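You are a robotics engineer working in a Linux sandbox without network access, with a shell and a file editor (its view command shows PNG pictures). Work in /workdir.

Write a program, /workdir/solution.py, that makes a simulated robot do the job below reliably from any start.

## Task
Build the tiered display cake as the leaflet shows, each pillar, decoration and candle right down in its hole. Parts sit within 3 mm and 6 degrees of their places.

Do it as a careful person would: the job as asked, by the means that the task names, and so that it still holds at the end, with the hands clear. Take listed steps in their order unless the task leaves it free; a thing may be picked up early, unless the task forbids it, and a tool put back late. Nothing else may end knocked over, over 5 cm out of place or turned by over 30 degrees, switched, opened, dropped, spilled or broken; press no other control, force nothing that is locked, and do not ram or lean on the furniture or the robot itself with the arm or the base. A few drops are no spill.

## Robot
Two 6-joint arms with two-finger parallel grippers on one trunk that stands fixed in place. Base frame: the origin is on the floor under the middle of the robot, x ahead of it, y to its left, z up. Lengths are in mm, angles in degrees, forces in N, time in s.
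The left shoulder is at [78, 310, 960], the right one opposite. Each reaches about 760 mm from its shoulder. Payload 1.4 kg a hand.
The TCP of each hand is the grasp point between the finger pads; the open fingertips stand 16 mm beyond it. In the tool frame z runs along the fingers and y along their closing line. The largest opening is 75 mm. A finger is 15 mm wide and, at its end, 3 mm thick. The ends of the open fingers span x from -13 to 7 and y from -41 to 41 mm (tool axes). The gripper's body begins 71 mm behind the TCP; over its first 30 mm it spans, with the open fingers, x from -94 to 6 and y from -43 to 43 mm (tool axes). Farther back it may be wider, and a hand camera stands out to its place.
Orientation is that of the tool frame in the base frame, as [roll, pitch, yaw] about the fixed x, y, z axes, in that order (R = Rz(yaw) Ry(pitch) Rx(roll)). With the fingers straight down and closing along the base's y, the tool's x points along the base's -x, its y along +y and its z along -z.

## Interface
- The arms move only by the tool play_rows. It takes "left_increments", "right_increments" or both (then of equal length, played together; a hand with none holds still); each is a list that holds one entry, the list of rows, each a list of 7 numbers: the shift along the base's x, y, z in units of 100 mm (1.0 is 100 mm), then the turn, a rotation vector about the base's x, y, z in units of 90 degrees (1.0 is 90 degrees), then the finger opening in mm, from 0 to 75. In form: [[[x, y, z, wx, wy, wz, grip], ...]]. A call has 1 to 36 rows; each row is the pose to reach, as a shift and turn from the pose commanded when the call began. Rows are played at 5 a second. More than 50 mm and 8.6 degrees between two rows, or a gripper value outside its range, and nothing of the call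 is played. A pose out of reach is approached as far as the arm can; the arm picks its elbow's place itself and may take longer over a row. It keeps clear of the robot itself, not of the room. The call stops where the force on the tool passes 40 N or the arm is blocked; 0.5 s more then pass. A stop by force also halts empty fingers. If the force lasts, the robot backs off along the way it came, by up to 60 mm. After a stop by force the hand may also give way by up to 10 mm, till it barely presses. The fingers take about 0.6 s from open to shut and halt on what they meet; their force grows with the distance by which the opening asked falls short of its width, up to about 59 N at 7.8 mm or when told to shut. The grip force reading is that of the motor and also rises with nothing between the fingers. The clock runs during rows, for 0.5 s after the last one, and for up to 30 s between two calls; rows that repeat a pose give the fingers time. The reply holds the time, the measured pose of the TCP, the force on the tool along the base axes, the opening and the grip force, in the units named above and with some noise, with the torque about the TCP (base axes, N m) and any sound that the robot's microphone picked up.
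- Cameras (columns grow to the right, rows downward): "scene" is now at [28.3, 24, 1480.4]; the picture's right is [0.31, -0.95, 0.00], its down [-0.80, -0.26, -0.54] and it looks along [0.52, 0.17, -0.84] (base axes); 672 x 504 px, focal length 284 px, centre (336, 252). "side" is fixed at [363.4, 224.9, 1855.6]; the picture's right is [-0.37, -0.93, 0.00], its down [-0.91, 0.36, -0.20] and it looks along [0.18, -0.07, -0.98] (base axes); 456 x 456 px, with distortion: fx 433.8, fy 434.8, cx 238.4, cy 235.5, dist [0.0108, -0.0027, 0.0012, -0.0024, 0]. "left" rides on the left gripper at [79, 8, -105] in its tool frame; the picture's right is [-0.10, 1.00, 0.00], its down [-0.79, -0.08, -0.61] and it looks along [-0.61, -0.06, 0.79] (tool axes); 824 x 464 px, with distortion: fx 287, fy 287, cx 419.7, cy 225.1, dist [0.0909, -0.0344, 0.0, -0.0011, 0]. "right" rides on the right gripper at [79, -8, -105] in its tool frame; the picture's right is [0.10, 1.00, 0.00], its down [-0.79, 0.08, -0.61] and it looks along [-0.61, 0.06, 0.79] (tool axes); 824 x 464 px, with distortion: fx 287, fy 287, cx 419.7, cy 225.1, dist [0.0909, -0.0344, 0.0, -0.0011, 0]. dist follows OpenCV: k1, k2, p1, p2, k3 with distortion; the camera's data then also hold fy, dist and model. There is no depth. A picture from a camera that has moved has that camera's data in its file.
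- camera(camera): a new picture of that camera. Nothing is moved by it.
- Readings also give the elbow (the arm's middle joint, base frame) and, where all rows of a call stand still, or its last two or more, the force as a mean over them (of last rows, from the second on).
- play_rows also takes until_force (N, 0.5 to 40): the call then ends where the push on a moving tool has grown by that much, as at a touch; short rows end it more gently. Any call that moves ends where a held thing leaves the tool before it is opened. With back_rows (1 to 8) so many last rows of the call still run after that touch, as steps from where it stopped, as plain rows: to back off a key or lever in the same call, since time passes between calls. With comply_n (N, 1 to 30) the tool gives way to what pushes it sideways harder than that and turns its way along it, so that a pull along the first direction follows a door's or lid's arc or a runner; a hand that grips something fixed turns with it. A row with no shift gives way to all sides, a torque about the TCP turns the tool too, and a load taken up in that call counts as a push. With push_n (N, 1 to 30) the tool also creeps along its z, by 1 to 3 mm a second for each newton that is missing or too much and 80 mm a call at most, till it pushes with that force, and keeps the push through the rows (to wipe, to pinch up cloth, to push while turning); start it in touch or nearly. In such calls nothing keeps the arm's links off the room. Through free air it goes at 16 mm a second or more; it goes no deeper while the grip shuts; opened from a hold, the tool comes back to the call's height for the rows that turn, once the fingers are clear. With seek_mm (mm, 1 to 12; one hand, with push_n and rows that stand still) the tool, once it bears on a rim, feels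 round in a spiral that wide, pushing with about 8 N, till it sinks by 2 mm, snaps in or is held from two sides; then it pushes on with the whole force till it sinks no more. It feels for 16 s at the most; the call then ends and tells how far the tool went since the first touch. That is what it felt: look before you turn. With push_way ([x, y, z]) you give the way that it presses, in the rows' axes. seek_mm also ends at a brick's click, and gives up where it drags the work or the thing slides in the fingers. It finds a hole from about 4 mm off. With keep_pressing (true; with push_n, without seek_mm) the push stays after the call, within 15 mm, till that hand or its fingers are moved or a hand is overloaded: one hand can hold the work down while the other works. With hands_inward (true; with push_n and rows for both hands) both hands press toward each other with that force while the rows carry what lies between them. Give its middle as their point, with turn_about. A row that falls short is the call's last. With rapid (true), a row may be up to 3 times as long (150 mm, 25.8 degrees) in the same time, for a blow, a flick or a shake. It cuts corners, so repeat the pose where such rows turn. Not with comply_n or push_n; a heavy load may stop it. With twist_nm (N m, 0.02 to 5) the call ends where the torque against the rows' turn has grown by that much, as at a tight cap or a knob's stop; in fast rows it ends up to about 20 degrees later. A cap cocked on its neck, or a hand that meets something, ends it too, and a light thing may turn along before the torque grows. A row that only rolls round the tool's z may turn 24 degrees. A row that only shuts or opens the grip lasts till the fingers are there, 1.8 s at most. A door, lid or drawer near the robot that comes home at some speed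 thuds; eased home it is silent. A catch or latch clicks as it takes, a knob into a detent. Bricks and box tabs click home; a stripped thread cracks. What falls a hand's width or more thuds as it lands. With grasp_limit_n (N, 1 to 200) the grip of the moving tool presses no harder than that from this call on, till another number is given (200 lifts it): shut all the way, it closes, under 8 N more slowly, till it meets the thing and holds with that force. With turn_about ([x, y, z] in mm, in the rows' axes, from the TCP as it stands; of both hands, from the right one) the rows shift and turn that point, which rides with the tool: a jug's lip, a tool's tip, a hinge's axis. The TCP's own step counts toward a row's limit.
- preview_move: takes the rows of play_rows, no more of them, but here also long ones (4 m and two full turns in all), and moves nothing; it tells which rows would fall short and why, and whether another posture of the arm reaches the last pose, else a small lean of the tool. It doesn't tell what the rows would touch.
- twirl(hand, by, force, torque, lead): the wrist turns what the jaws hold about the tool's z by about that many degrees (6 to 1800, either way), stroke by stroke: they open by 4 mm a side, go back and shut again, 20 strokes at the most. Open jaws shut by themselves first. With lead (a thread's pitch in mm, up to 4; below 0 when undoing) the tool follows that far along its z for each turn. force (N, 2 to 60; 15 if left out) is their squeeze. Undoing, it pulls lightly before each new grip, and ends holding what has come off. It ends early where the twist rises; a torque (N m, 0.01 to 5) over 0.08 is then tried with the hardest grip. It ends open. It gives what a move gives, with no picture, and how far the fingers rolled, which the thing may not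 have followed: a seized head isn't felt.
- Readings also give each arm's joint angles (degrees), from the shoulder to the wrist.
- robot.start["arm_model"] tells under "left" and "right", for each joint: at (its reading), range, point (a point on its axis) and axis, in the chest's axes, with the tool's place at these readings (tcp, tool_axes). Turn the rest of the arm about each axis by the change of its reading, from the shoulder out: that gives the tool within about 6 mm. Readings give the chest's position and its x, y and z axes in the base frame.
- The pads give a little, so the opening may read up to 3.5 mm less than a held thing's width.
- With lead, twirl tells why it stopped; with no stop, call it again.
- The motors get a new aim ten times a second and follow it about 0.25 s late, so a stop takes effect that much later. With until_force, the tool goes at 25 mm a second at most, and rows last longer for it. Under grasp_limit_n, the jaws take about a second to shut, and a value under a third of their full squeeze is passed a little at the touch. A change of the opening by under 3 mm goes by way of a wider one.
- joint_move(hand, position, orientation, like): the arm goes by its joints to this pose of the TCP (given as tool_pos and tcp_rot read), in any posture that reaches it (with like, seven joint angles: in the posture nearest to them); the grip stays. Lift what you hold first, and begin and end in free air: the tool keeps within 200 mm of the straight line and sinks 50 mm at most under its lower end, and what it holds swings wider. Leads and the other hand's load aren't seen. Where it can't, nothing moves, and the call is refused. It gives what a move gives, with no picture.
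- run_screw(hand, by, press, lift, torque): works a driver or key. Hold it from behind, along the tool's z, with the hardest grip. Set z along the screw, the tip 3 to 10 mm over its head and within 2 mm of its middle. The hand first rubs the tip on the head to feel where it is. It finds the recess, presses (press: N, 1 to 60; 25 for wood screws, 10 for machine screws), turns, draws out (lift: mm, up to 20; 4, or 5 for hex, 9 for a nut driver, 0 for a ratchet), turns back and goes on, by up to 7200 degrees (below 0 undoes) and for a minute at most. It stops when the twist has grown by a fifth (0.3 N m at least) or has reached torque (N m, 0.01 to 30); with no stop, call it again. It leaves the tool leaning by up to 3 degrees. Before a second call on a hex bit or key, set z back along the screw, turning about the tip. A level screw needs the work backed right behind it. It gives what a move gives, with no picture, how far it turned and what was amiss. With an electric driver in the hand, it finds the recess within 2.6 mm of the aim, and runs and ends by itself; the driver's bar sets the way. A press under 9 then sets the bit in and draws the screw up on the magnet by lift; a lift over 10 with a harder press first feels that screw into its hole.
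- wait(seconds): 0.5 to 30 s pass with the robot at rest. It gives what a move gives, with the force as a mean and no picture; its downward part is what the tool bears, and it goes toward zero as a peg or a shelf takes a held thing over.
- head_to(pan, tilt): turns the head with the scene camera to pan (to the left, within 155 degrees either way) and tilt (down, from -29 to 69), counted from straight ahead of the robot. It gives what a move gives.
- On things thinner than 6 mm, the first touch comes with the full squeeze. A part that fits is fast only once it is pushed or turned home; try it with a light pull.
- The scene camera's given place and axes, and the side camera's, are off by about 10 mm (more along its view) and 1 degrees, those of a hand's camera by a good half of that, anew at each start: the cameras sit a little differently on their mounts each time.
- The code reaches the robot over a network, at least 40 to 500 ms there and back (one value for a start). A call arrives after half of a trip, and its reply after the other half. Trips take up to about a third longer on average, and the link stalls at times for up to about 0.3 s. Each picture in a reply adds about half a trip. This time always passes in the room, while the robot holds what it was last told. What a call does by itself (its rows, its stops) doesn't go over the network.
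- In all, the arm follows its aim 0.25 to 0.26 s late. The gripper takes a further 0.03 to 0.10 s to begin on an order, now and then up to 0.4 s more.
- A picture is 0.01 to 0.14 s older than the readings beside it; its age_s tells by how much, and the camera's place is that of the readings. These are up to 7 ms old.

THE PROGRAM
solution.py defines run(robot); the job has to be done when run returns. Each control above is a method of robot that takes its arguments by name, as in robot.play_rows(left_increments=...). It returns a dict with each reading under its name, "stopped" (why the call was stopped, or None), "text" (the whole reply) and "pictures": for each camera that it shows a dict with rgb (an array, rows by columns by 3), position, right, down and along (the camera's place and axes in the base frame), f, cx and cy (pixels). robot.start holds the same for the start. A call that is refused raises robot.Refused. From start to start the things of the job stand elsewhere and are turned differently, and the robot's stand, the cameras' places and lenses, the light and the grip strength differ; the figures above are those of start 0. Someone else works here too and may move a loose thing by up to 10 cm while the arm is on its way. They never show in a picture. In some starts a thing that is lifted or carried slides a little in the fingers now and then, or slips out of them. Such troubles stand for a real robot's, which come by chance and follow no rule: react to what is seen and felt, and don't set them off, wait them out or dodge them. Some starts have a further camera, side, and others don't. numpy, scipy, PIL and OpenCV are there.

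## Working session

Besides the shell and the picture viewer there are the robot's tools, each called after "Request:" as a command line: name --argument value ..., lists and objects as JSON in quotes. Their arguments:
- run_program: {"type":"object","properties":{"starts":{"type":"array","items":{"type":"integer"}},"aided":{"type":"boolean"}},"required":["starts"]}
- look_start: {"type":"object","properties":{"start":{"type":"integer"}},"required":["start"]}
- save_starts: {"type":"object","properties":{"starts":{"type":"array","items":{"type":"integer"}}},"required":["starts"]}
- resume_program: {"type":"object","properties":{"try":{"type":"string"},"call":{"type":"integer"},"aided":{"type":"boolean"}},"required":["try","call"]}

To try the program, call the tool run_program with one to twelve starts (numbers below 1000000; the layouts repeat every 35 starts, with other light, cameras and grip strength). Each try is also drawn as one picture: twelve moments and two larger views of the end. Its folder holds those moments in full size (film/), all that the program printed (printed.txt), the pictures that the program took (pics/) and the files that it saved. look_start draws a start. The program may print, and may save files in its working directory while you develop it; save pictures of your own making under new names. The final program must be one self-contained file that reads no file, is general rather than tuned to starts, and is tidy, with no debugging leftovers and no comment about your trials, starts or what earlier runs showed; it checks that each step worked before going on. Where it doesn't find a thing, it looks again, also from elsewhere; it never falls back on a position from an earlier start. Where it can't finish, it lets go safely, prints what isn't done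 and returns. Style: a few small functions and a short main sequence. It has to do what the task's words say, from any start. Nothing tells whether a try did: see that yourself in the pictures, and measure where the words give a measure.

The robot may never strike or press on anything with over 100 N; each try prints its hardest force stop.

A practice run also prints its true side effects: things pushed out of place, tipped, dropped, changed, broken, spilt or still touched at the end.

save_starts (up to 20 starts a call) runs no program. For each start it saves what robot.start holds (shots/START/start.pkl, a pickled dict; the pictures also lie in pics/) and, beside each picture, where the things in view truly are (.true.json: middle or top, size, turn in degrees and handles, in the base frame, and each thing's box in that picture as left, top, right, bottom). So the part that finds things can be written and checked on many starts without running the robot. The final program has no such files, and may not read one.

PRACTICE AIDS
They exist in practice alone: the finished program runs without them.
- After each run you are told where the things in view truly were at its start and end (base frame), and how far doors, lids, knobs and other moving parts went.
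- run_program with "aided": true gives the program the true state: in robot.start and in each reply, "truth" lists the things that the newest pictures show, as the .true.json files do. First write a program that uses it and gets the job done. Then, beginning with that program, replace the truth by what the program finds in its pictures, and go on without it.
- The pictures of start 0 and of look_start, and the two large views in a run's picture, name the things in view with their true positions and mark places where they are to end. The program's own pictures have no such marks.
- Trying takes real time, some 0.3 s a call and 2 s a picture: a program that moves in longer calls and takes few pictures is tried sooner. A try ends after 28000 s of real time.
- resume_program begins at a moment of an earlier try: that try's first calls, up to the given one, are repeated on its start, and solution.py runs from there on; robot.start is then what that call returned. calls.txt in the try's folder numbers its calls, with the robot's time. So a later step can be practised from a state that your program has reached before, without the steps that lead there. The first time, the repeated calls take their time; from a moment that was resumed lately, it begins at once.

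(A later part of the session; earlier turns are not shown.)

Request:
run_program --starts '[2,3,5,7,8,10,11,12,13,14,16,27]'

```text
start 2: the program ran to its end; ended at 1210 s after 473 calls; force stops 0; side effects: none; picture: runs/026_start2/film.png
truly, at the start (base frame, mm): large cake tier middle [562.0, 173.0, 781.0], turned -94.0 degrees; cake pillar middle [455.0, 580.0, 796.0], turned -96.0 degrees; sugar rose middle [400.0, 586.0, 781.0], turned -96.0 degrees; candle holder middle [446.0, -271.0, 765.0], turned -86.0 degrees; cake candle middle [502.0, -266.0, 780.0], turned -86.0 degrees; cake pillar middle [450.0, 530.0, 796.0], turned -96.0 degrees; sugar rose middle [394.0, 536.0, 781.0], turned -96.0 degrees; candle holder middle [442.0, -221.0, 765.0], turned -86.0 degrees; cake candle middle [498.0, -217.0, 780.0], turned -86.0 degrees; cake pillar middle [445.0, 480.0, 796.0], turned -96.0 degrees; sugar rose middle [389.0, 486.0, 781.0], turned -96.0 degrees; candle holder middle [439.0, -171.0, 765.0], turned -86.0 degrees; cake candle middle [495.0, -167.0, 780.0], turned -86.0 degrees; cake pillar middle [439.0, 431.0, 796.0], turned -96.0 degrees; sugar rose middle [384.0, 437.0, 781.0], turned -96.0 degrees; candle holder middle [435.0, -121.0, 765.0], turned -86.0 degrees
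truly, at the end (base frame, mm): large cake tier middle [461.0, 194.0, 781.0], turned -94.0 degrees; cake pillar middle [430.0, 229.0, 836.0], turned -147.0 degrees; sugar rose middle [537.0, 189.0, 821.0], turned -147.0 degrees; candle holder middle [446.0, -271.0, 765.0], turned -86.0 degrees; cake candle middle [502.0, -266.0, 780.0], turned -86.0 degrees; cake pillar middle [426.0, 163.0, 836.0], turned -154.0 degrees; sugar rose middle [456.0, 118.0, 821.0], turned -94.0 degrees; candle holder middle [442.0, -221.0, 765.0], turned -86.0 degrees; cake candle middle [498.0, -217.0, 780.0], turned -86.0 degrees; cake pillar middle [497.0, 225.0, 836.0], turned -145.0 degrees; sugar rose middle [467.0, 270.0, 821.0], turned 176.0 degrees; candle holder middle [439.0, -171.0, 765.0], turned -86.0 degrees; cake candle middle [495.0, -167.0, 780.0], turned -86.0 degrees; cake pillar middle [492.0, 159.0, 836.0], turned -155.0 degrees; sugar rose middle [385.0, 199.0, 821.0], turned -139.0 degrees; candle holder middle [435.0, -121.0, 765.0], turned -86.0 degrees
Not done: a candle holder could not be put in its place

start 3: the program ran to its end; ended at 1456 s after 586 calls; force stops 0; side effects: dc middle is still touched; picture: runs/026_start3/film.png
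truly, at the start (base frame, mm): large cake tier middle [562.0, 197.0, 781.0], turned -88.0 degrees; cake pillar middle [447.0, 606.0, 796.0], turned -72.0 degrees; sugar rose middle [394.0, 589.0, 781.0], turned -72.0 degrees; candle holder middle [461.0, -176.0, 765.0], turned -88.0 degrees; cake candle middle [517.0, -174.0, 780.0], turned -88.0 degrees; cake pillar middle [462.0, 558.0, 796.0], turned -72.0 degrees; sugar rose middle [409.0, 541.0, 781.0], turned -72.0 degrees; candle holder middle [459.0, -126.0, 765.0], turned -88.0 degrees; cake candle middle [515.0, -124.0, 780.0], turned -88.0 degrees; cake pillar middle [477.0, 511.0, 796.0], turned -72.0 degrees; sugar rose middle [424.0, 494.0, 781.0], turned -72.0 degrees; candle holder middle [457.0, -76.0, 765.0], turned -88.0 degrees; cake candle middle [513.0, -74.0, 780.0], turned -88.0 degrees; cake pillar middle [493.0, 463.0, 796.0], turned -72.0 degrees; sugar rose middle [439.0, 446.0, 781.0], turned -72.0 degrees; candle holder middle [455.0, -26.0, 765.0], turned -88.0 degrees
truly, at the end (base frame, mm): large cake tier middle [464.0, 225.0, 781.0], turned -88.0 degrees; cake pillar middle [430.0, 257.0, 836.0], turned -110.0 degrees; sugar rose middle [540.0, 227.0, 821.0], turned -132.0 degrees; candle holder middle [461.0, -176.0, 765.0], turned -88.0 degrees; cake candle middle [517.0, -174.0, 780.0], turned -88.0 degrees; cake pillar middle [432.0, 191.0, 836.0], turned -147.0 degrees; sugar rose middle [467.0, 148.0, 821.0], turned 151.0 degrees; candle holder middle [459.0, -126.0, 765.0], turned -88.0 degrees; cake candle middle [515.0, -124.0, 780.0], turned -88.0 degrees; cake pillar middle [496.0, 259.0, 836.0], turned -139.0 degrees; sugar rose middle [462.0, 300.0, 821.0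], turned -178.0 degrees; candle holder middle [457.0, -76.0, 765.0], turned -88.0 degrees; cake candle middle [513.0, -74.0, 780.0], turned -88.0 degrees; cake pillar middle [498.0, 193.0, 836.0], turned -146.0 degrees; sugar rose middle [389.0, 222.0, 821.0], turned -104.0 degrees; candle holder middle [455.0, -26.0, 765.0], turned -88.0 degrees
Not done: a pink tier could not be put in its place

start 5: the program ran to its end; ended at 2371 s after 863 calls; force stops 0; side effects: dc candle1 is still touched; picture: runs/026_start5/film.png
truly, at the start (base frame, mm): large cake tier middle [600.0, 196.0, 781.0], turned -90.0 degrees; cake pillar middle [486.0, 607.0, 796.0], turned -86.0 degrees; sugar rose middle [430.0, 603.0, 781.0], turned -86.0 degrees; candle holder middle [417.0, -243.0, 765.0], turned -103.0 degrees; cake candle middle [472.0, -256.0, 780.0], turned -103.0 degrees; cake pillar middle [490.0, 557.0, 796.0], turned -86.0 degrees; sugar rose middle [434.0, 553.0, 781.0], turned -86.0 degrees; candle holder middle [429.0, -194.0, 765.0], turned -103.0 degrees; cake candle middle [483.0, -207.0, 780.0], turned -103.0 degrees; cake pillar middle [493.0, 507.0, 796.0], turned -86.0 degrees; sugar rose middle [437.0, 503.0, 781.0], turned -86.0 degrees; candle holder middle [440.0, -145.0, 765.0], turned -103.0 degrees; cake candle middle [495.0, -158.0, 780.0], turned -103.0 degrees; cake pillar middle [497.0, 457.0, 796.0], turned -86.0 degrees; sugar rose middle [441.0, 453.0, 781.0], turned -86.0 degrees; candle holder middle [452.0, -97.0, 765.0], turned -103.0 degrees
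truly, at the end (base frame, mm): large cake tier middle [453.0, 189.0, 781.0], turned -91.0 degrees; cake pillar middle [421.0, 222.0, 836.0], turned -135.0 degrees; sugar rose middle [528.0, 189.0, 821.0], turned -136.0 degrees; candle holder middle [411.0, 188.0, 940.0], turned -45.0 degrees; cake candle middle [471.0, -254.0, 780.0], turned -103.0 degrees; cake pillar middle [420.0, 156.0, 836.0], turned -149.0 degrees; sugar rose middle [453.0, 113.0, 821.0], turned -92.0 degrees; candle holder middle [454.0, 232.0, 940.0], turned -129.0 degrees; cake candle middle [519.0, 203.0, 1052.0], turned 5.0 degrees; cake pillar middle [487.0, 221.0, 836.0], turned -141.0 degrees; sugar rose middle [453.0, 265.0, 821.0], turned 179.0 degrees; candle holder middle [453.0, 144.0, 940.0], turned -42.0 degrees; cake candle middle [453.0, 144.0, 977.0], turned -145.0 degrees; cake pillar middle [486.0, 155.0, 836.0], turned -148.0 degrees; sugar rose middle [376.0, 190.0, 821.0], turned -127.0 degrees; candle holder middle [497.0, 188.0, 940.0], turned -69.0 degrees
Not done: a candle could not be put in its place

start 7: the program ran to its end; ended at 1766 s after 709 calls; force stops 0; side effects: none; picture: runs/026_start7/film.png
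truly, at the start (base frame, mm): large cake tier middle [565.0, 170.0, 781.0], turned -90.0 degrees; cake pillar middle [456.0, 571.0, 796.0], turned -73.0 degrees; sugar rose middle [402.0, 555.0, 781.0], turned -73.0 degrees; candle holder middle [423.0, -213.0, 765.0], turned -99.0 degrees; cake candle middle [479.0, -222.0, 780.0], turned -99.0 degrees; cake pillar middle [470.0, 523.0, 796.0], turned -73.0 degrees; sugar rose middle [416.0, 507.0, 781.0], turned -73.0 degrees; candle holder middle [431.0, -164.0, 765.0], turned -99.0 degrees; cake candle middle [487.0, -172.0, 780.0], turned -99.0 degrees; cake pillar middle [484.0, 475.0, 796.0], turned -73.0 degrees; sugar rose middle [431.0, 460.0, 781.0], turned -73.0 degrees; candle holder middle [439.0, -114.0, 765.0], turned -99.0 degrees; cake candle middle [494.0, -123.0, 780.0], turned -99.0 degrees; cake pillar middle [499.0, 428.0, 796.0], turned -73.0 degrees; sugar rose middle [445.0, 412.0, 781.0], turned -73.0 degrees; candle holder middle [447.0, -65.0, 765.0], turned -99.0 degrees
truly, at the end (base frame, mm): large cake tier middle [451.0, 172.0, 781.0], turned -90.0 degrees; cake pillar middle [419.0, 205.0, 836.0], turned -119.0 degrees; sugar rose middle [527.0, 171.0, 821.0], turned -127.0 degrees; candle holder middle [409.0, 171.0, 940.0], turned -48.0 degrees; cake candle middle [409.0, 171.0, 977.0], turned -51.0 degrees; cake pillar middle [419.0, 138.0, 836.0], turned -160.0 degrees; sugar rose middle [452.0, 95.0, 821.0], turned 149.0 degrees; candle holder middle [453.0, 128.0, 940.0], turned -30.0 degrees; cake candle middle [452.0, 215.0, 977.0], turned -133.0 degrees; cake pillar middle [485.0, 205.0, 836.0], turned -146.0 degrees; sugar rose middle [451.0, 248.0, 821.0],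 turned -180.0 degrees; candle holder middle [453.0, 215.0, 940.0], turned -141.0 degrees; cake candle middle [453.0, 128.0, 977.0], turned -133.0 degrees; cake pillar middle [485.0, 138.0, 836.0], turned -150.0 degrees; sugar rose middle [376.0, 171.0, 821.0], turned -112.0 degrees; candle holder middle [496.0, 172.0, 940.0], turned -44.0 degrees
Not done: the left hand found no free way

start 8: the program ran to its end; ended at 1997 s after 789 calls; force stops 0; side effects: none; picture: runs/026_start8/film.png
truly, at the start (base frame, mm): large cake tier middle [526.0, 242.0, 781.0], turned -87.0 degrees; cake pillar middle [510.0, 608.0, 796.0], turned -105.0 degrees; sugar rose middle [456.0, 622.0, 781.0], turned -105.0 degrees; candle holder middle [461.0, -146.0, 765.0], turned -81.0 degrees; cake candle middle [516.0, -137.0, 780.0], turned -81.0 degrees; cake pillar middle [497.0, 560.0, 796.0], turned -105.0 degrees; sugar rose middle [443.0, 574.0, 781.0], turned -105.0 degrees; candle holder middle [453.0, -97.0, 765.0], turned -81.0 degrees; cake candle middle [508.0, -88.0, 780.0], turned -81.0 degrees; cake pillar middle [484.0, 511.0, 796.0], turned -105.0 degrees; sugar rose middle [430.0, 526.0, 781.0], turned -105.0 degrees; candle holder middle [445.0, -47.0, 765.0], turned -81.0 degrees; cake candle middle [500.0, -39.0, 780.0], turned -81.0 degrees; cake pillar middle [471.0, 463.0, 796.0], turned -105.0 degrees; sugar rose middle [417.0, 478.0, 781.0], turned -105.0 degrees; candle holder middle [437.0, 2.0, 765.0], turned -81.0 degrees
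truly, at the end (base frame, mm): large cake tier middle [454.0, 226.0, 781.0], turned -87.0 degrees; cake pillar middle [420.0, 257.0, 836.0], turned -142.0 degrees; sugar rose middle [378.0, 221.0, 821.0], turned -154.0 degrees; candle holder middle [413.0, 224.0, 940.0], turned -38.0 degrees; cake candle middle [413.0, 224.0, 977.0], turned -38.0 degrees; cake pillar middle [424.0, 191.0, 836.0], turned -154.0 degrees; sugar rose middle [530.0, 230.0, 821.0], turned -147.0 degrees; candle holder middle [454.0, 268.0, 940.0], turned -119.0 degrees; cake candle middle [454.0, 268.0, 977.0], turned -118.0 degrees; cake pillar middle [486.0, 260.0, 836.0], turned -138.0 degrees; sugar rose middle [451.0, 301.0, 821.0], turned -177.0 degrees; candle holder middle [459.0, 183.0, 940.0], turned -16.0 degrees; cake candle middle [459.0, 183.0, 977.0], turned -121.0 degrees; cake pillar middle [490.0, 194.0, 836.0], turned -143.0 degrees; sugar rose middle [459.0, 150.0, 821.0], turned -87.0 degrees; candle holder middle [499.0, 228.0, 940.0], turned 0.0 degrees
Not done: the left hand found no free way

start 10: the program ran to its end; ended at 1473 s after 618 calls; force stops 0; side effects: dc middle is still touched; picture: runs/026_start10/film.png
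truly, at the start (base frame, mm): large cake tier middle [558.0, 154.0, 781.0], turned -92.0 degrees; cake pillar middle [508.0, 533.0, 796.0], turned -91.0 degrees; sugar rose middle [452.0, 535.0, 781.0], turned -91.0 degrees; candle holder middle [454.0, -268.0, 765.0], turned -93.0 degrees; cake candle middle [510.0, -271.0, 780.0], turned -93.0 degrees; cake pillar middle [507.0, 483.0, 796.0], turned -91.0 degrees; sugar rose middle [451.0, 485.0, 781.0], turned -91.0 degrees; candle holder middle [456.0, -218.0, 765.0], turned -93.0 degrees; cake candle middle [512.0, -221.0, 780.0], turned -93.0 degrees; cake pillar middle [506.0, 433.0, 796.0], turned -91.0 degrees; sugar rose middle [450.0, 435.0, 781.0], turned -91.0 degrees; candle holder middle [459.0, -168.0, 765.0], turned -93.0 degrees; cake candle middle [515.0, -171.0, 780.0], turned -93.0 degrees; cake pillar middle [505.0, 383.0, 796.0], turned -91.0 degrees; sugar rose middle [449.0, 385.0, 781.0], turned -91.0 degrees; candle holder middle [461.0, -118.0, 765.0], turned -93.0 degrees
truly, at the end (base frame, mm): large cake tier middle [454.0, 146.0, 781.0], turned -93.0 degrees; cake pillar middle [423.0, 181.0, 836.0], turned -139.0 degrees; sugar rose middle [529.0, 142.0, 821.0], turned -131.0 degrees; candle holder middle [454.0, -268.0, 765.0], turned -93.0 degrees; cake candle middle [510.0, -271.0, 780.0], turned -93.0 degrees; cake pillar middle [419.0, 115.0, 836.0], turned -155.0 degrees; sugar rose middle [450.0, 71.0, 821.0], turned -93.0 degrees; candle holder middle [456.0, -218.0, 765.0], turned -93.0 degrees; cake candle middle [512.0, -221.0, 780.0], turned -93.0 degrees; cake pillar middle [488.0, 178.0, 836.0], turned -138.0 degrees; sugar rose middle [457.0, 222.0, 821.0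], turned 177.0 degrees; candle holder middle [459.0, -168.0, 765.0], turned -93.0 degrees; cake candle middle [515.0, -171.0, 780.0], turned -93.0 degrees; cake pillar middle [485.0, 112.0, 836.0], turned -150.0 degrees; sugar rose middle [378.0, 150.0, 821.0], turned -129.0 degrees; candle holder middle [461.0, -118.0, 765.0], turned -93.0 degrees
Not done: a pink tier could not be put in its place

start 11: the program ran to its end; ended at 2068 s after 806 calls; force stops 0; side effects: none; picture: runs/026_start11/film.png
truly, at the start (base frame, mm): large cake tier middle [539.0, 229.0, 781.0], turned -100.0 degrees; cake pillar middle [455.0, 646.0, 796.0], turned -88.0 degrees; sugar rose middle [399.0, 644.0, 781.0], turned -88.0 degrees; candle holder middle [457.0, -199.0, 765.0], turned -94.0 degrees; cake candle middle [513.0, -203.0, 780.0], turned -94.0 degrees; cake pillar middle [457.0, 596.0, 796.0], turned -88.0 degrees; sugar rose middle [401.0, 594.0, 781.0], turned -88.0 degrees; candle holder middle [461.0, -149.0, 765.0], turned -94.0 degrees; cake candle middle [517.0, -153.0, 780.0], turned -94.0 degrees; cake pillar middle [459.0, 546.0, 796.0], turned -88.0 degrees; sugar rose middle [403.0, 544.0, 781.0], turned -88.0 degrees; candle holder middle [464.0, -99.0, 765.0], turned -94.0 degrees; cake candle middle [520.0, -103.0, 780.0], turned -94.0 degrees; cake pillar middle [461.0, 496.0, 796.0], turned -88.0 degrees; sugar rose middle [405.0, 494.0, 781.0], turned -88.0 degrees; candle holder middle [468.0, -50.0, 765.0], turned -94.0 degrees
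truly, at the end (base frame, mm): large cake tier middle [454.0, 202.0, 781.0], turned -100.0 degrees; cake pillar middle [428.0, 241.0, 836.0], turned -145.0 degrees; sugar rose middle [530.0, 189.0, 821.0], turned -146.0 degrees; candle holder middle [413.0, 210.0, 940.0], turned -51.0 degrees; cake candle middle [414.0, 210.0, 977.0], turned -61.0 degrees; cake pillar middle [417.0, 175.0, 836.0], turned -160.0 degrees; sugar rose middle [442.0, 127.0, 821.0], turned -100.0 degrees; candle holder middle [463.0, 245.0, 940.0], turned -129.0 degrees; cake candle middle [463.0, 244.0, 977.0], turned 12.0 degrees; cake pillar middle [493.0, 229.0, 836.0], turned -144.0 degrees; sugar rose middle [468.0, 277.0, 821.0], turned 170.0 degrees; candle holder middle [448.0, 159.0, 940.0], turned -43.0 degrees; cake candle middle [447.0, 160.0, 977.0], turned -143.0 degrees; cake pillar middle [482.0, 164.0, 836.0], turned -160.0 degrees; sugar rose middle [379.0, 216.0, 821.0], turned -130.0 degrees; candle holder middle [499.0, 194.0, 940.0], turned -9.0 degrees
Not done: the left hand found no free way

start 12: the program ran to its end; ended at 1793 s after 627 calls; force stops 0; side effects: none; picture: runs/026_start12/film.png
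truly, at the start (base frame, mm): large cake tier middle [597.0, 146.0, 781.0], turned -90.0 degrees; cake pillar middle [500.0, 546.0, 796.0], turned -90.0 degrees; sugar rose middle [444.0, 546.0, 781.0], turned -90.0 degrees; candle holder middle [406.0, -243.0, 765.0], turned -96.0 degrees; cake candle middle [462.0, -249.0, 780.0], turned -96.0 degrees; cake pillar middle [500.0, 496.0, 796.0], turned -90.0 degrees; sugar rose middle [444.0, 496.0, 781.0], turned -90.0 degrees; candle holder middle [412.0, -193.0, 765.0], turned -96.0 degrees; cake candle middle [467.0, -199.0, 780.0], turned -96.0 degrees; cake pillar middle [500.0, 446.0, 796.0], turned -90.0 degrees; sugar rose middle [444.0, 446.0, 781.0], turned -90.0 degrees; candle holder middle [417.0, -143.0, 765.0], turned -96.0 degrees; cake candle middle [473.0, -150.0, 780.0], turned -96.0 degrees; cake pillar middle [500.0, 396.0, 796.0], turned -90.0 degrees; sugar rose middle [444.0, 396.0, 781.0], turned -90.0 degrees; candle holder middle [423.0, -94.0, 765.0], turned -96.0 degrees
truly, at the end (base frame, mm): large cake tier middle [458.0, 155.0, 781.0], turned -89.0 degrees; cake pillar middle [425.0, 188.0, 836.0], turned -144.0 degrees; sugar rose middle [534.0, 155.0, 821.0], turned -128.0 degrees; candle holder middle [406.0, -243.0, 765.0], turned -96.0 degrees; cake candle middle [462.0, -249.0, 780.0], turned -96.0 degrees; cake pillar middle [425.0, 122.0, 836.0], turned -166.0 degrees; sugar rose middle [459.0, 79.0, 821.0], turned 150.0 degrees; candle holder middle [412.0, -193.0, 765.0], turned -96.0 degrees; cake candle middle [468.0, -199.0, 780.0], turned -96.0 degrees; cake pillar middle [491.0, 189.0, 836.0], turned -147.0 degrees; sugar rose middle [457.0, 231.0, 821.0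], turned -179.0 degrees; candle holder middle [418.0, -143.0, 765.0], turned -96.0 degrees; cake candle middle [473.0, -149.0, 780.0], turned -96.0 degrees; cake pillar middle [491.0, 123.0, 836.0], turned -153.0 degrees; sugar rose middle [383.0, 154.0, 821.0], turned -134.0 degrees; candle holder middle [500.0, 157.0, 940.0], turned -44.0 degrees
Not done: a candle holder could not be put in its place

start 13: the program ran to its end; ended at 2656 s after 917 calls; force stops 0; side effects: none; picture: runs/026_start13/film.png
truly, at the start (base frame, mm): large cake tier middle [545.0, 181.0, 781.0], turned -100.0 degrees; cake pillar middle [498.0, 610.0, 796.0], turned -90.0 degrees; sugar rose middle [442.0, 610.0, 781.0], turned -90.0 degrees; candle holder middle [468.0, -273.0, 765.0], turned -92.0 degrees; cake candle middle [524.0, -275.0, 780.0], turned -92.0 degrees; cake pillar middle [498.0, 560.0, 796.0], turned -90.0 degrees; sugar rose middle [442.0, 560.0, 781.0], turned -90.0 degrees; candle holder middle [469.0, -223.0, 765.0], turned -92.0 degrees; cake candle middle [525.0, -225.0, 780.0], turned -92.0 degrees; cake pillar middle [498.0, 510.0, 796.0], turned -90.0 degrees; sugar rose middle [442.0, 510.0, 781.0], turned -90.0 degrees; candle holder middle [470.0, -173.0, 765.0], turned -92.0 degrees; cake candle middle [526.0, -175.0, 780.0], turned -92.0 degrees; cake pillar middle [498.0, 460.0, 796.0], turned -90.0 degrees; sugar rose middle [442.0, 460.0, 781.0], turned -90.0 degrees; candle holder middle [472.0, -123.0, 765.0], turned -92.0 degrees
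truly, at the end (base frame, mm): large cake tier middle [454.0, 194.0, 781.0], turned -100.0 degrees; cake pillar middle [427.0, 232.0, 836.0], turned -126.0 degrees; sugar rose middle [529.0, 180.0, 821.0], turned -147.0 degrees; candle holder middle [412.0, 202.0, 940.0], turned -52.0 degrees; cake candle middle [462.0, 237.0, 977.0], turned -33.0 degrees; cake pillar middle [416.0, 167.0, 836.0], turned -158.0 degrees; sugar rose middle [441.0, 118.0, 821.0], turned -100.0 degrees; candle holder middle [462.0, 237.0, 940.0], turned -123.0 degrees; cake candle middle [413.0, 203.0, 977.0], turned -72.0 degrees; cake pillar middle [493.0, 220.0, 836.0], turned -145.0 degrees; sugar rose middle [468.0, 269.0, 821.0], turned 170.0 degrees; candle holder middle [448.0, 152.0, 940.0], turned -23.0 degrees; cake candle middle [448.0, 152.0, 977.0], turned -135.0 degrees; cake pillar middle [481.0, 155.0, 836.0], turned -155.0 degrees; sugar rose middle [379.0, 207.0, 821.0], turned -130.0 degrees; candle holder middle [497.0, 188.0, 940.0], turned -55.0 degrees
Not done: the left hand found no free way

start 14: the program ran to its end; ended at 1168 s after 388 calls; force stops 0; side effects: dc rose1 is still touched; picture: runs/026_start14/film.png
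truly, at the start (base frame, mm): large cake tier middle [584.0, 152.0, 781.0], turned -89.0 degrees; cake pillar middle [507.0, 532.0, 796.0], turned -101.0 degrees; sugar rose middle [452.0, 543.0, 781.0], turned -101.0 degrees; candle holder middle [458.0, -251.0, 765.0], turned -92.0 degrees; cake candle middle [514.0, -253.0, 780.0], turned -92.0 degrees; cake pillar middle [497.0, 483.0, 796.0], turned -101.0 degrees; sugar rose middle [442.0, 494.0, 781.0], turned -101.0 degrees; candle holder middle [460.0, -201.0, 765.0], turned -92.0 degrees; cake candle middle [516.0, -203.0, 780.0], turned -92.0 degrees; cake pillar middle [488.0, 434.0, 796.0], turned -101.0 degrees; sugar rose middle [433.0, 445.0, 781.0], turned -101.0 degrees; candle holder middle [462.0, -151.0, 765.0], turned -92.0 degrees; cake candle middle [518.0, -153.0, 780.0], turned -92.0 degrees; cake pillar middle [478.0, 385.0, 796.0], turned -101.0 degrees; sugar rose middle [423.0, 396.0, 781.0], turned -101.0 degrees; candle holder middle [463.0, -101.0, 765.0], turned -92.0 degrees
truly, at the end (base frame, mm): large cake tier middle [466.0, 132.0, 781.0], turned -89.0 degrees; cake pillar middle [432.0, 165.0, 836.0], turned -155.0 degrees; sugar rose middle [542.0, 134.0, 821.0], turned -134.0 degrees; candle holder middle [458.0, -251.0, 765.0], turned -92.0 degrees; cake candle middle [514.0, -253.0, 780.0], turned -92.0 degrees; cake pillar middle [433.0, 99.0, 836.0], turned -162.0 degrees; sugar rose middle [513.0, 19.0, 892.0], turned -75.0 degrees; candle holder middle [460.0, -201.0, 765.0], turned -92.0 degrees; cake candle middle [516.0, -203.0, 780.0], turned -92.0 degrees; cake pillar middle [498.0, 166.0, 836.0], turned -147.0 degrees; sugar rose middle [433.0, 445.0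, 781.0], turned -101.0 degrees; candle holder middle [462.0, -151.0, 765.0], turned -92.0 degrees; cake candle middle [518.0, -153.0, 780.0], turned -92.0 degrees; cake pillar middle [499.0, 100.0, 836.0], turned -158.0 degrees; sugar rose middle [423.0, 396.0, 781.0], turned -101.0 degrees; candle holder middle [463.0, -101.0, 765.0], turned -92.0 degrees
Not done: a rose could not be put in its place

start 16: the program ran to its end; ended at 1755 s after 646 calls; force stops 0; side effects: dc middle is still touched; picture: runs/026_start16/film.png
truly, at the start (base frame, mm): large cake tier middle [651.0, 177.0, 781.0], turned -99.0 degrees; cake pillar middle [547.0, 577.0, 796.0], turned -89.0 degrees; sugar rose middle [491.0, 576.0, 781.0], turned -89.0 degrees; candle holder middle [502.0, -266.0, 765.0], turned -75.0 degrees; cake candle middle [556.0, -252.0, 780.0], turned -75.0 degrees; cake pillar middle [548.0, 527.0, 796.0], turned -89.0 degrees; sugar rose middle [492.0, 526.0, 781.0], turned -89.0 degrees; candle holder middle [489.0, -218.0, 765.0], turned -75.0 degrees; cake candle middle [543.0, -203.0, 780.0], turned -75.0 degrees; cake pillar middle [550.0, 477.0, 796.0], turned -89.0 degrees; sugar rose middle [494.0, 476.0, 781.0], turned -89.0 degrees; candle holder middle [476.0, -169.0, 765.0], turned -75.0 degrees; cake candle middle [530.0, -155.0, 780.0], turned -75.0 degrees; cake pillar middle [551.0, 427.0, 796.0], turned -89.0 degrees; sugar rose middle [495.0, 426.0, 781.0], turned -89.0 degrees; candle holder middle [463.0, -121.0, 765.0], turned -75.0 degrees
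truly, at the end (base frame, mm): large cake tier middle [515.0, 189.0, 781.0], turned -98.0 degrees; cake pillar middle [487.0, 226.0, 836.0], turned -120.0 degrees; sugar rose middle [590.0, 178.0, 821.0], turned 172.0 degrees; candle holder middle [502.0, -266.0, 765.0], turned -75.0 degrees; cake candle middle [556.0, -252.0, 780.0], turned -75.0 degrees; cake pillar middle [477.0, 161.0, 836.0], turned -147.0 degrees; sugar rose middle [503.0, 113.0, 821.0], turned -98.0 degrees; candle holder middle [489.0, -218.0, 765.0], turned -75.0 degrees; cake candle middle [543.0, -203.0, 780.0], turned -75.0 degrees; cake pillar middle [552.0, 217.0, 836.0], turned -138.0 degrees; sugar rose middle [525.0, 264.0, 821.0], turned 172.0 degrees; candle holder middle [476.0, -169.0, 765.0], turned -75.0 degrees; cake candle middle [530.0, -155.0, 780.0], turned -75.0 degrees; cake pillar middle [543.0, 151.0, 836.0], turned -146.0 degrees; sugar rose middle [439.0, 199.0, 821.0], turned -121.0 degrees; candle holder middle [463.0, -121.0, 765.0], turned -75.0 degrees
Not done: a pink tier could not be put in its place

start 27: the program ran to its end; ended at 1896 s after 721 calls; force stops 0; side effects: none; picture: runs/026_start27/film.png
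truly, at the start (base frame, mm): large cake tier middle [592.0, 186.0, 781.0], turned -88.0 degrees; cake pillar middle [458.0, 562.0, 796.0], turned -76.0 degrees; sugar rose middle [404.0, 548.0, 781.0], turned -76.0 degrees; candle holder middle [436.0, -250.0, 765.0], turned -96.0 degrees; cake candle middle [492.0, -256.0, 780.0], turned -96.0 degrees; cake pillar middle [470.0, 513.0, 796.0], turned -76.0 degrees; sugar rose middle [416.0, 499.0, 781.0], turned -76.0 degrees; candle holder middle [442.0, -201.0, 765.0], turned -96.0 degrees; cake candle middle [497.0, -206.0, 780.0], turned -96.0 degrees; cake pillar middle [483.0, 465.0, 796.0], turned -76.0 degrees; sugar rose middle [429.0, 451.0, 781.0], turned -76.0 degrees; candle holder middle [447.0, -151.0, 765.0], turned -96.0 degrees; cake candle middle [503.0, -157.0, 780.0], turned -96.0 degrees; cake pillar middle [495.0, 417.0, 796.0], turned -76.0 degrees; sugar rose middle [441.0, 403.0, 781.0], turned -76.0 degrees; candle holder middle [452.0, -101.0, 765.0], turned -96.0 degrees
truly, at the end (base frame, mm): large cake tier middle [451.0, 158.0, 781.0], turned -87.0 degrees; cake pillar middle [417.0, 190.0, 836.0], turned -124.0 degrees; candle holder middle [408.0, 157.0, 940.0], turned -45.0 degrees; cake candle middle [451.0, 203.0, 977.0], turned -20.0 degrees; cake pillar middle [420.0, 124.0, 836.0], turned -160.0 degrees; sugar rose middle [455.0, 82.0, 821.0], turned 151.0 degrees; candle holder middle [450.0, 202.0, 940.0], turned -131.0 degrees; cake candle middle [408.0, 156.0, 977.0], turned -47.0 degrees; cake pillar middle [483.0, 193.0, 836.0], turned -144.0 degrees; sugar rose middle [448.0, 234.0, 821.0], turned -178.0 degrees; candle holder middle [453.0, 116.0, 940.0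], turned -27.0 degrees; cake candle middle [453.0, 116.0, 977.0], turned -124.0 degrees; cake pillar middle [486.0, 127.0, 836.0], turned -152.0 degrees; sugar rose middle [376.0, 154.0, 821.0], turned -117.0 degrees; candle holder middle [495.0, 161.0, 940.0], turned -45.0 degrees; cake candle middle [495.0, 161.0, 977.0], turned -54.0 degrees
Not done: the left hand found no free way
```

```bash
cd /workdir; wc -l src/*.py w/dev.py; ls runs | tail -20; cat w/sum.sh; cat w/log.sh; nproc; free -g
```

```text
   91 src/a_geometry.py
  153 src/b_shapes.py
  251 src/c_vision.py
   62 src/d_hand.py
  150 src/d_things.py
   41 src/e_kinematics.py
   29 src/e_room.py
  170 src/f_arm.py
  216 src/g_world.py
   90 src/h_plan.py
   95 src/i_pick.py
  202 src/j_place.py
   55 src/k_shift.py
   44 src/z_main.py
   42 w/dev.py
 1691 total
023_start0
024_start1
024_start10
024_start2
024_start5
024_start7
024_start8
025_start0
026_start10
026_start11
026_start12
026_start13
026_start14
026_start16
026_start2
026_start27
026_start3
026_start5
026_start7
026_start8
#!/bin/bash
# sum.sh RUNPREFIX : notable events per start
for d in /workdir/runs/$1*; do b=$(basename $d); echo "== $b: $(grep -c SEATED $d/log.txt) seated; $(grep CHECK $d/log.txt | tail -1)"; /workdir/w/log.sh $b | awk '/^PLAN/{p=$2 $3; n++} /TROUBLE|STOP|SHORT|SOUND|PUSHED|DRAWN|NOTE/{print " " n " " p ": " $0}' | cut -c1-170 | head -${2:-14}; done
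#!/bin/bash
# log.sh RUN : log with picture numbers joined to their lines
d=$(ls -d /workdir/runs/$1 2>/dev/null || ls -d /workdir/runs/$1* | tail -1); awk '/^      #/{printf " %s",$1; next}{printf "%s%s",(NR>1?"\n":""),$0}END{print ""}' $d/log.txt | sed 's/  */ /g; s/\[ /[/g'
2
               total        used        free      shared  buff/cache   available
Mem:               3           0           3           0           0           3
Swap:              0           0           0
```

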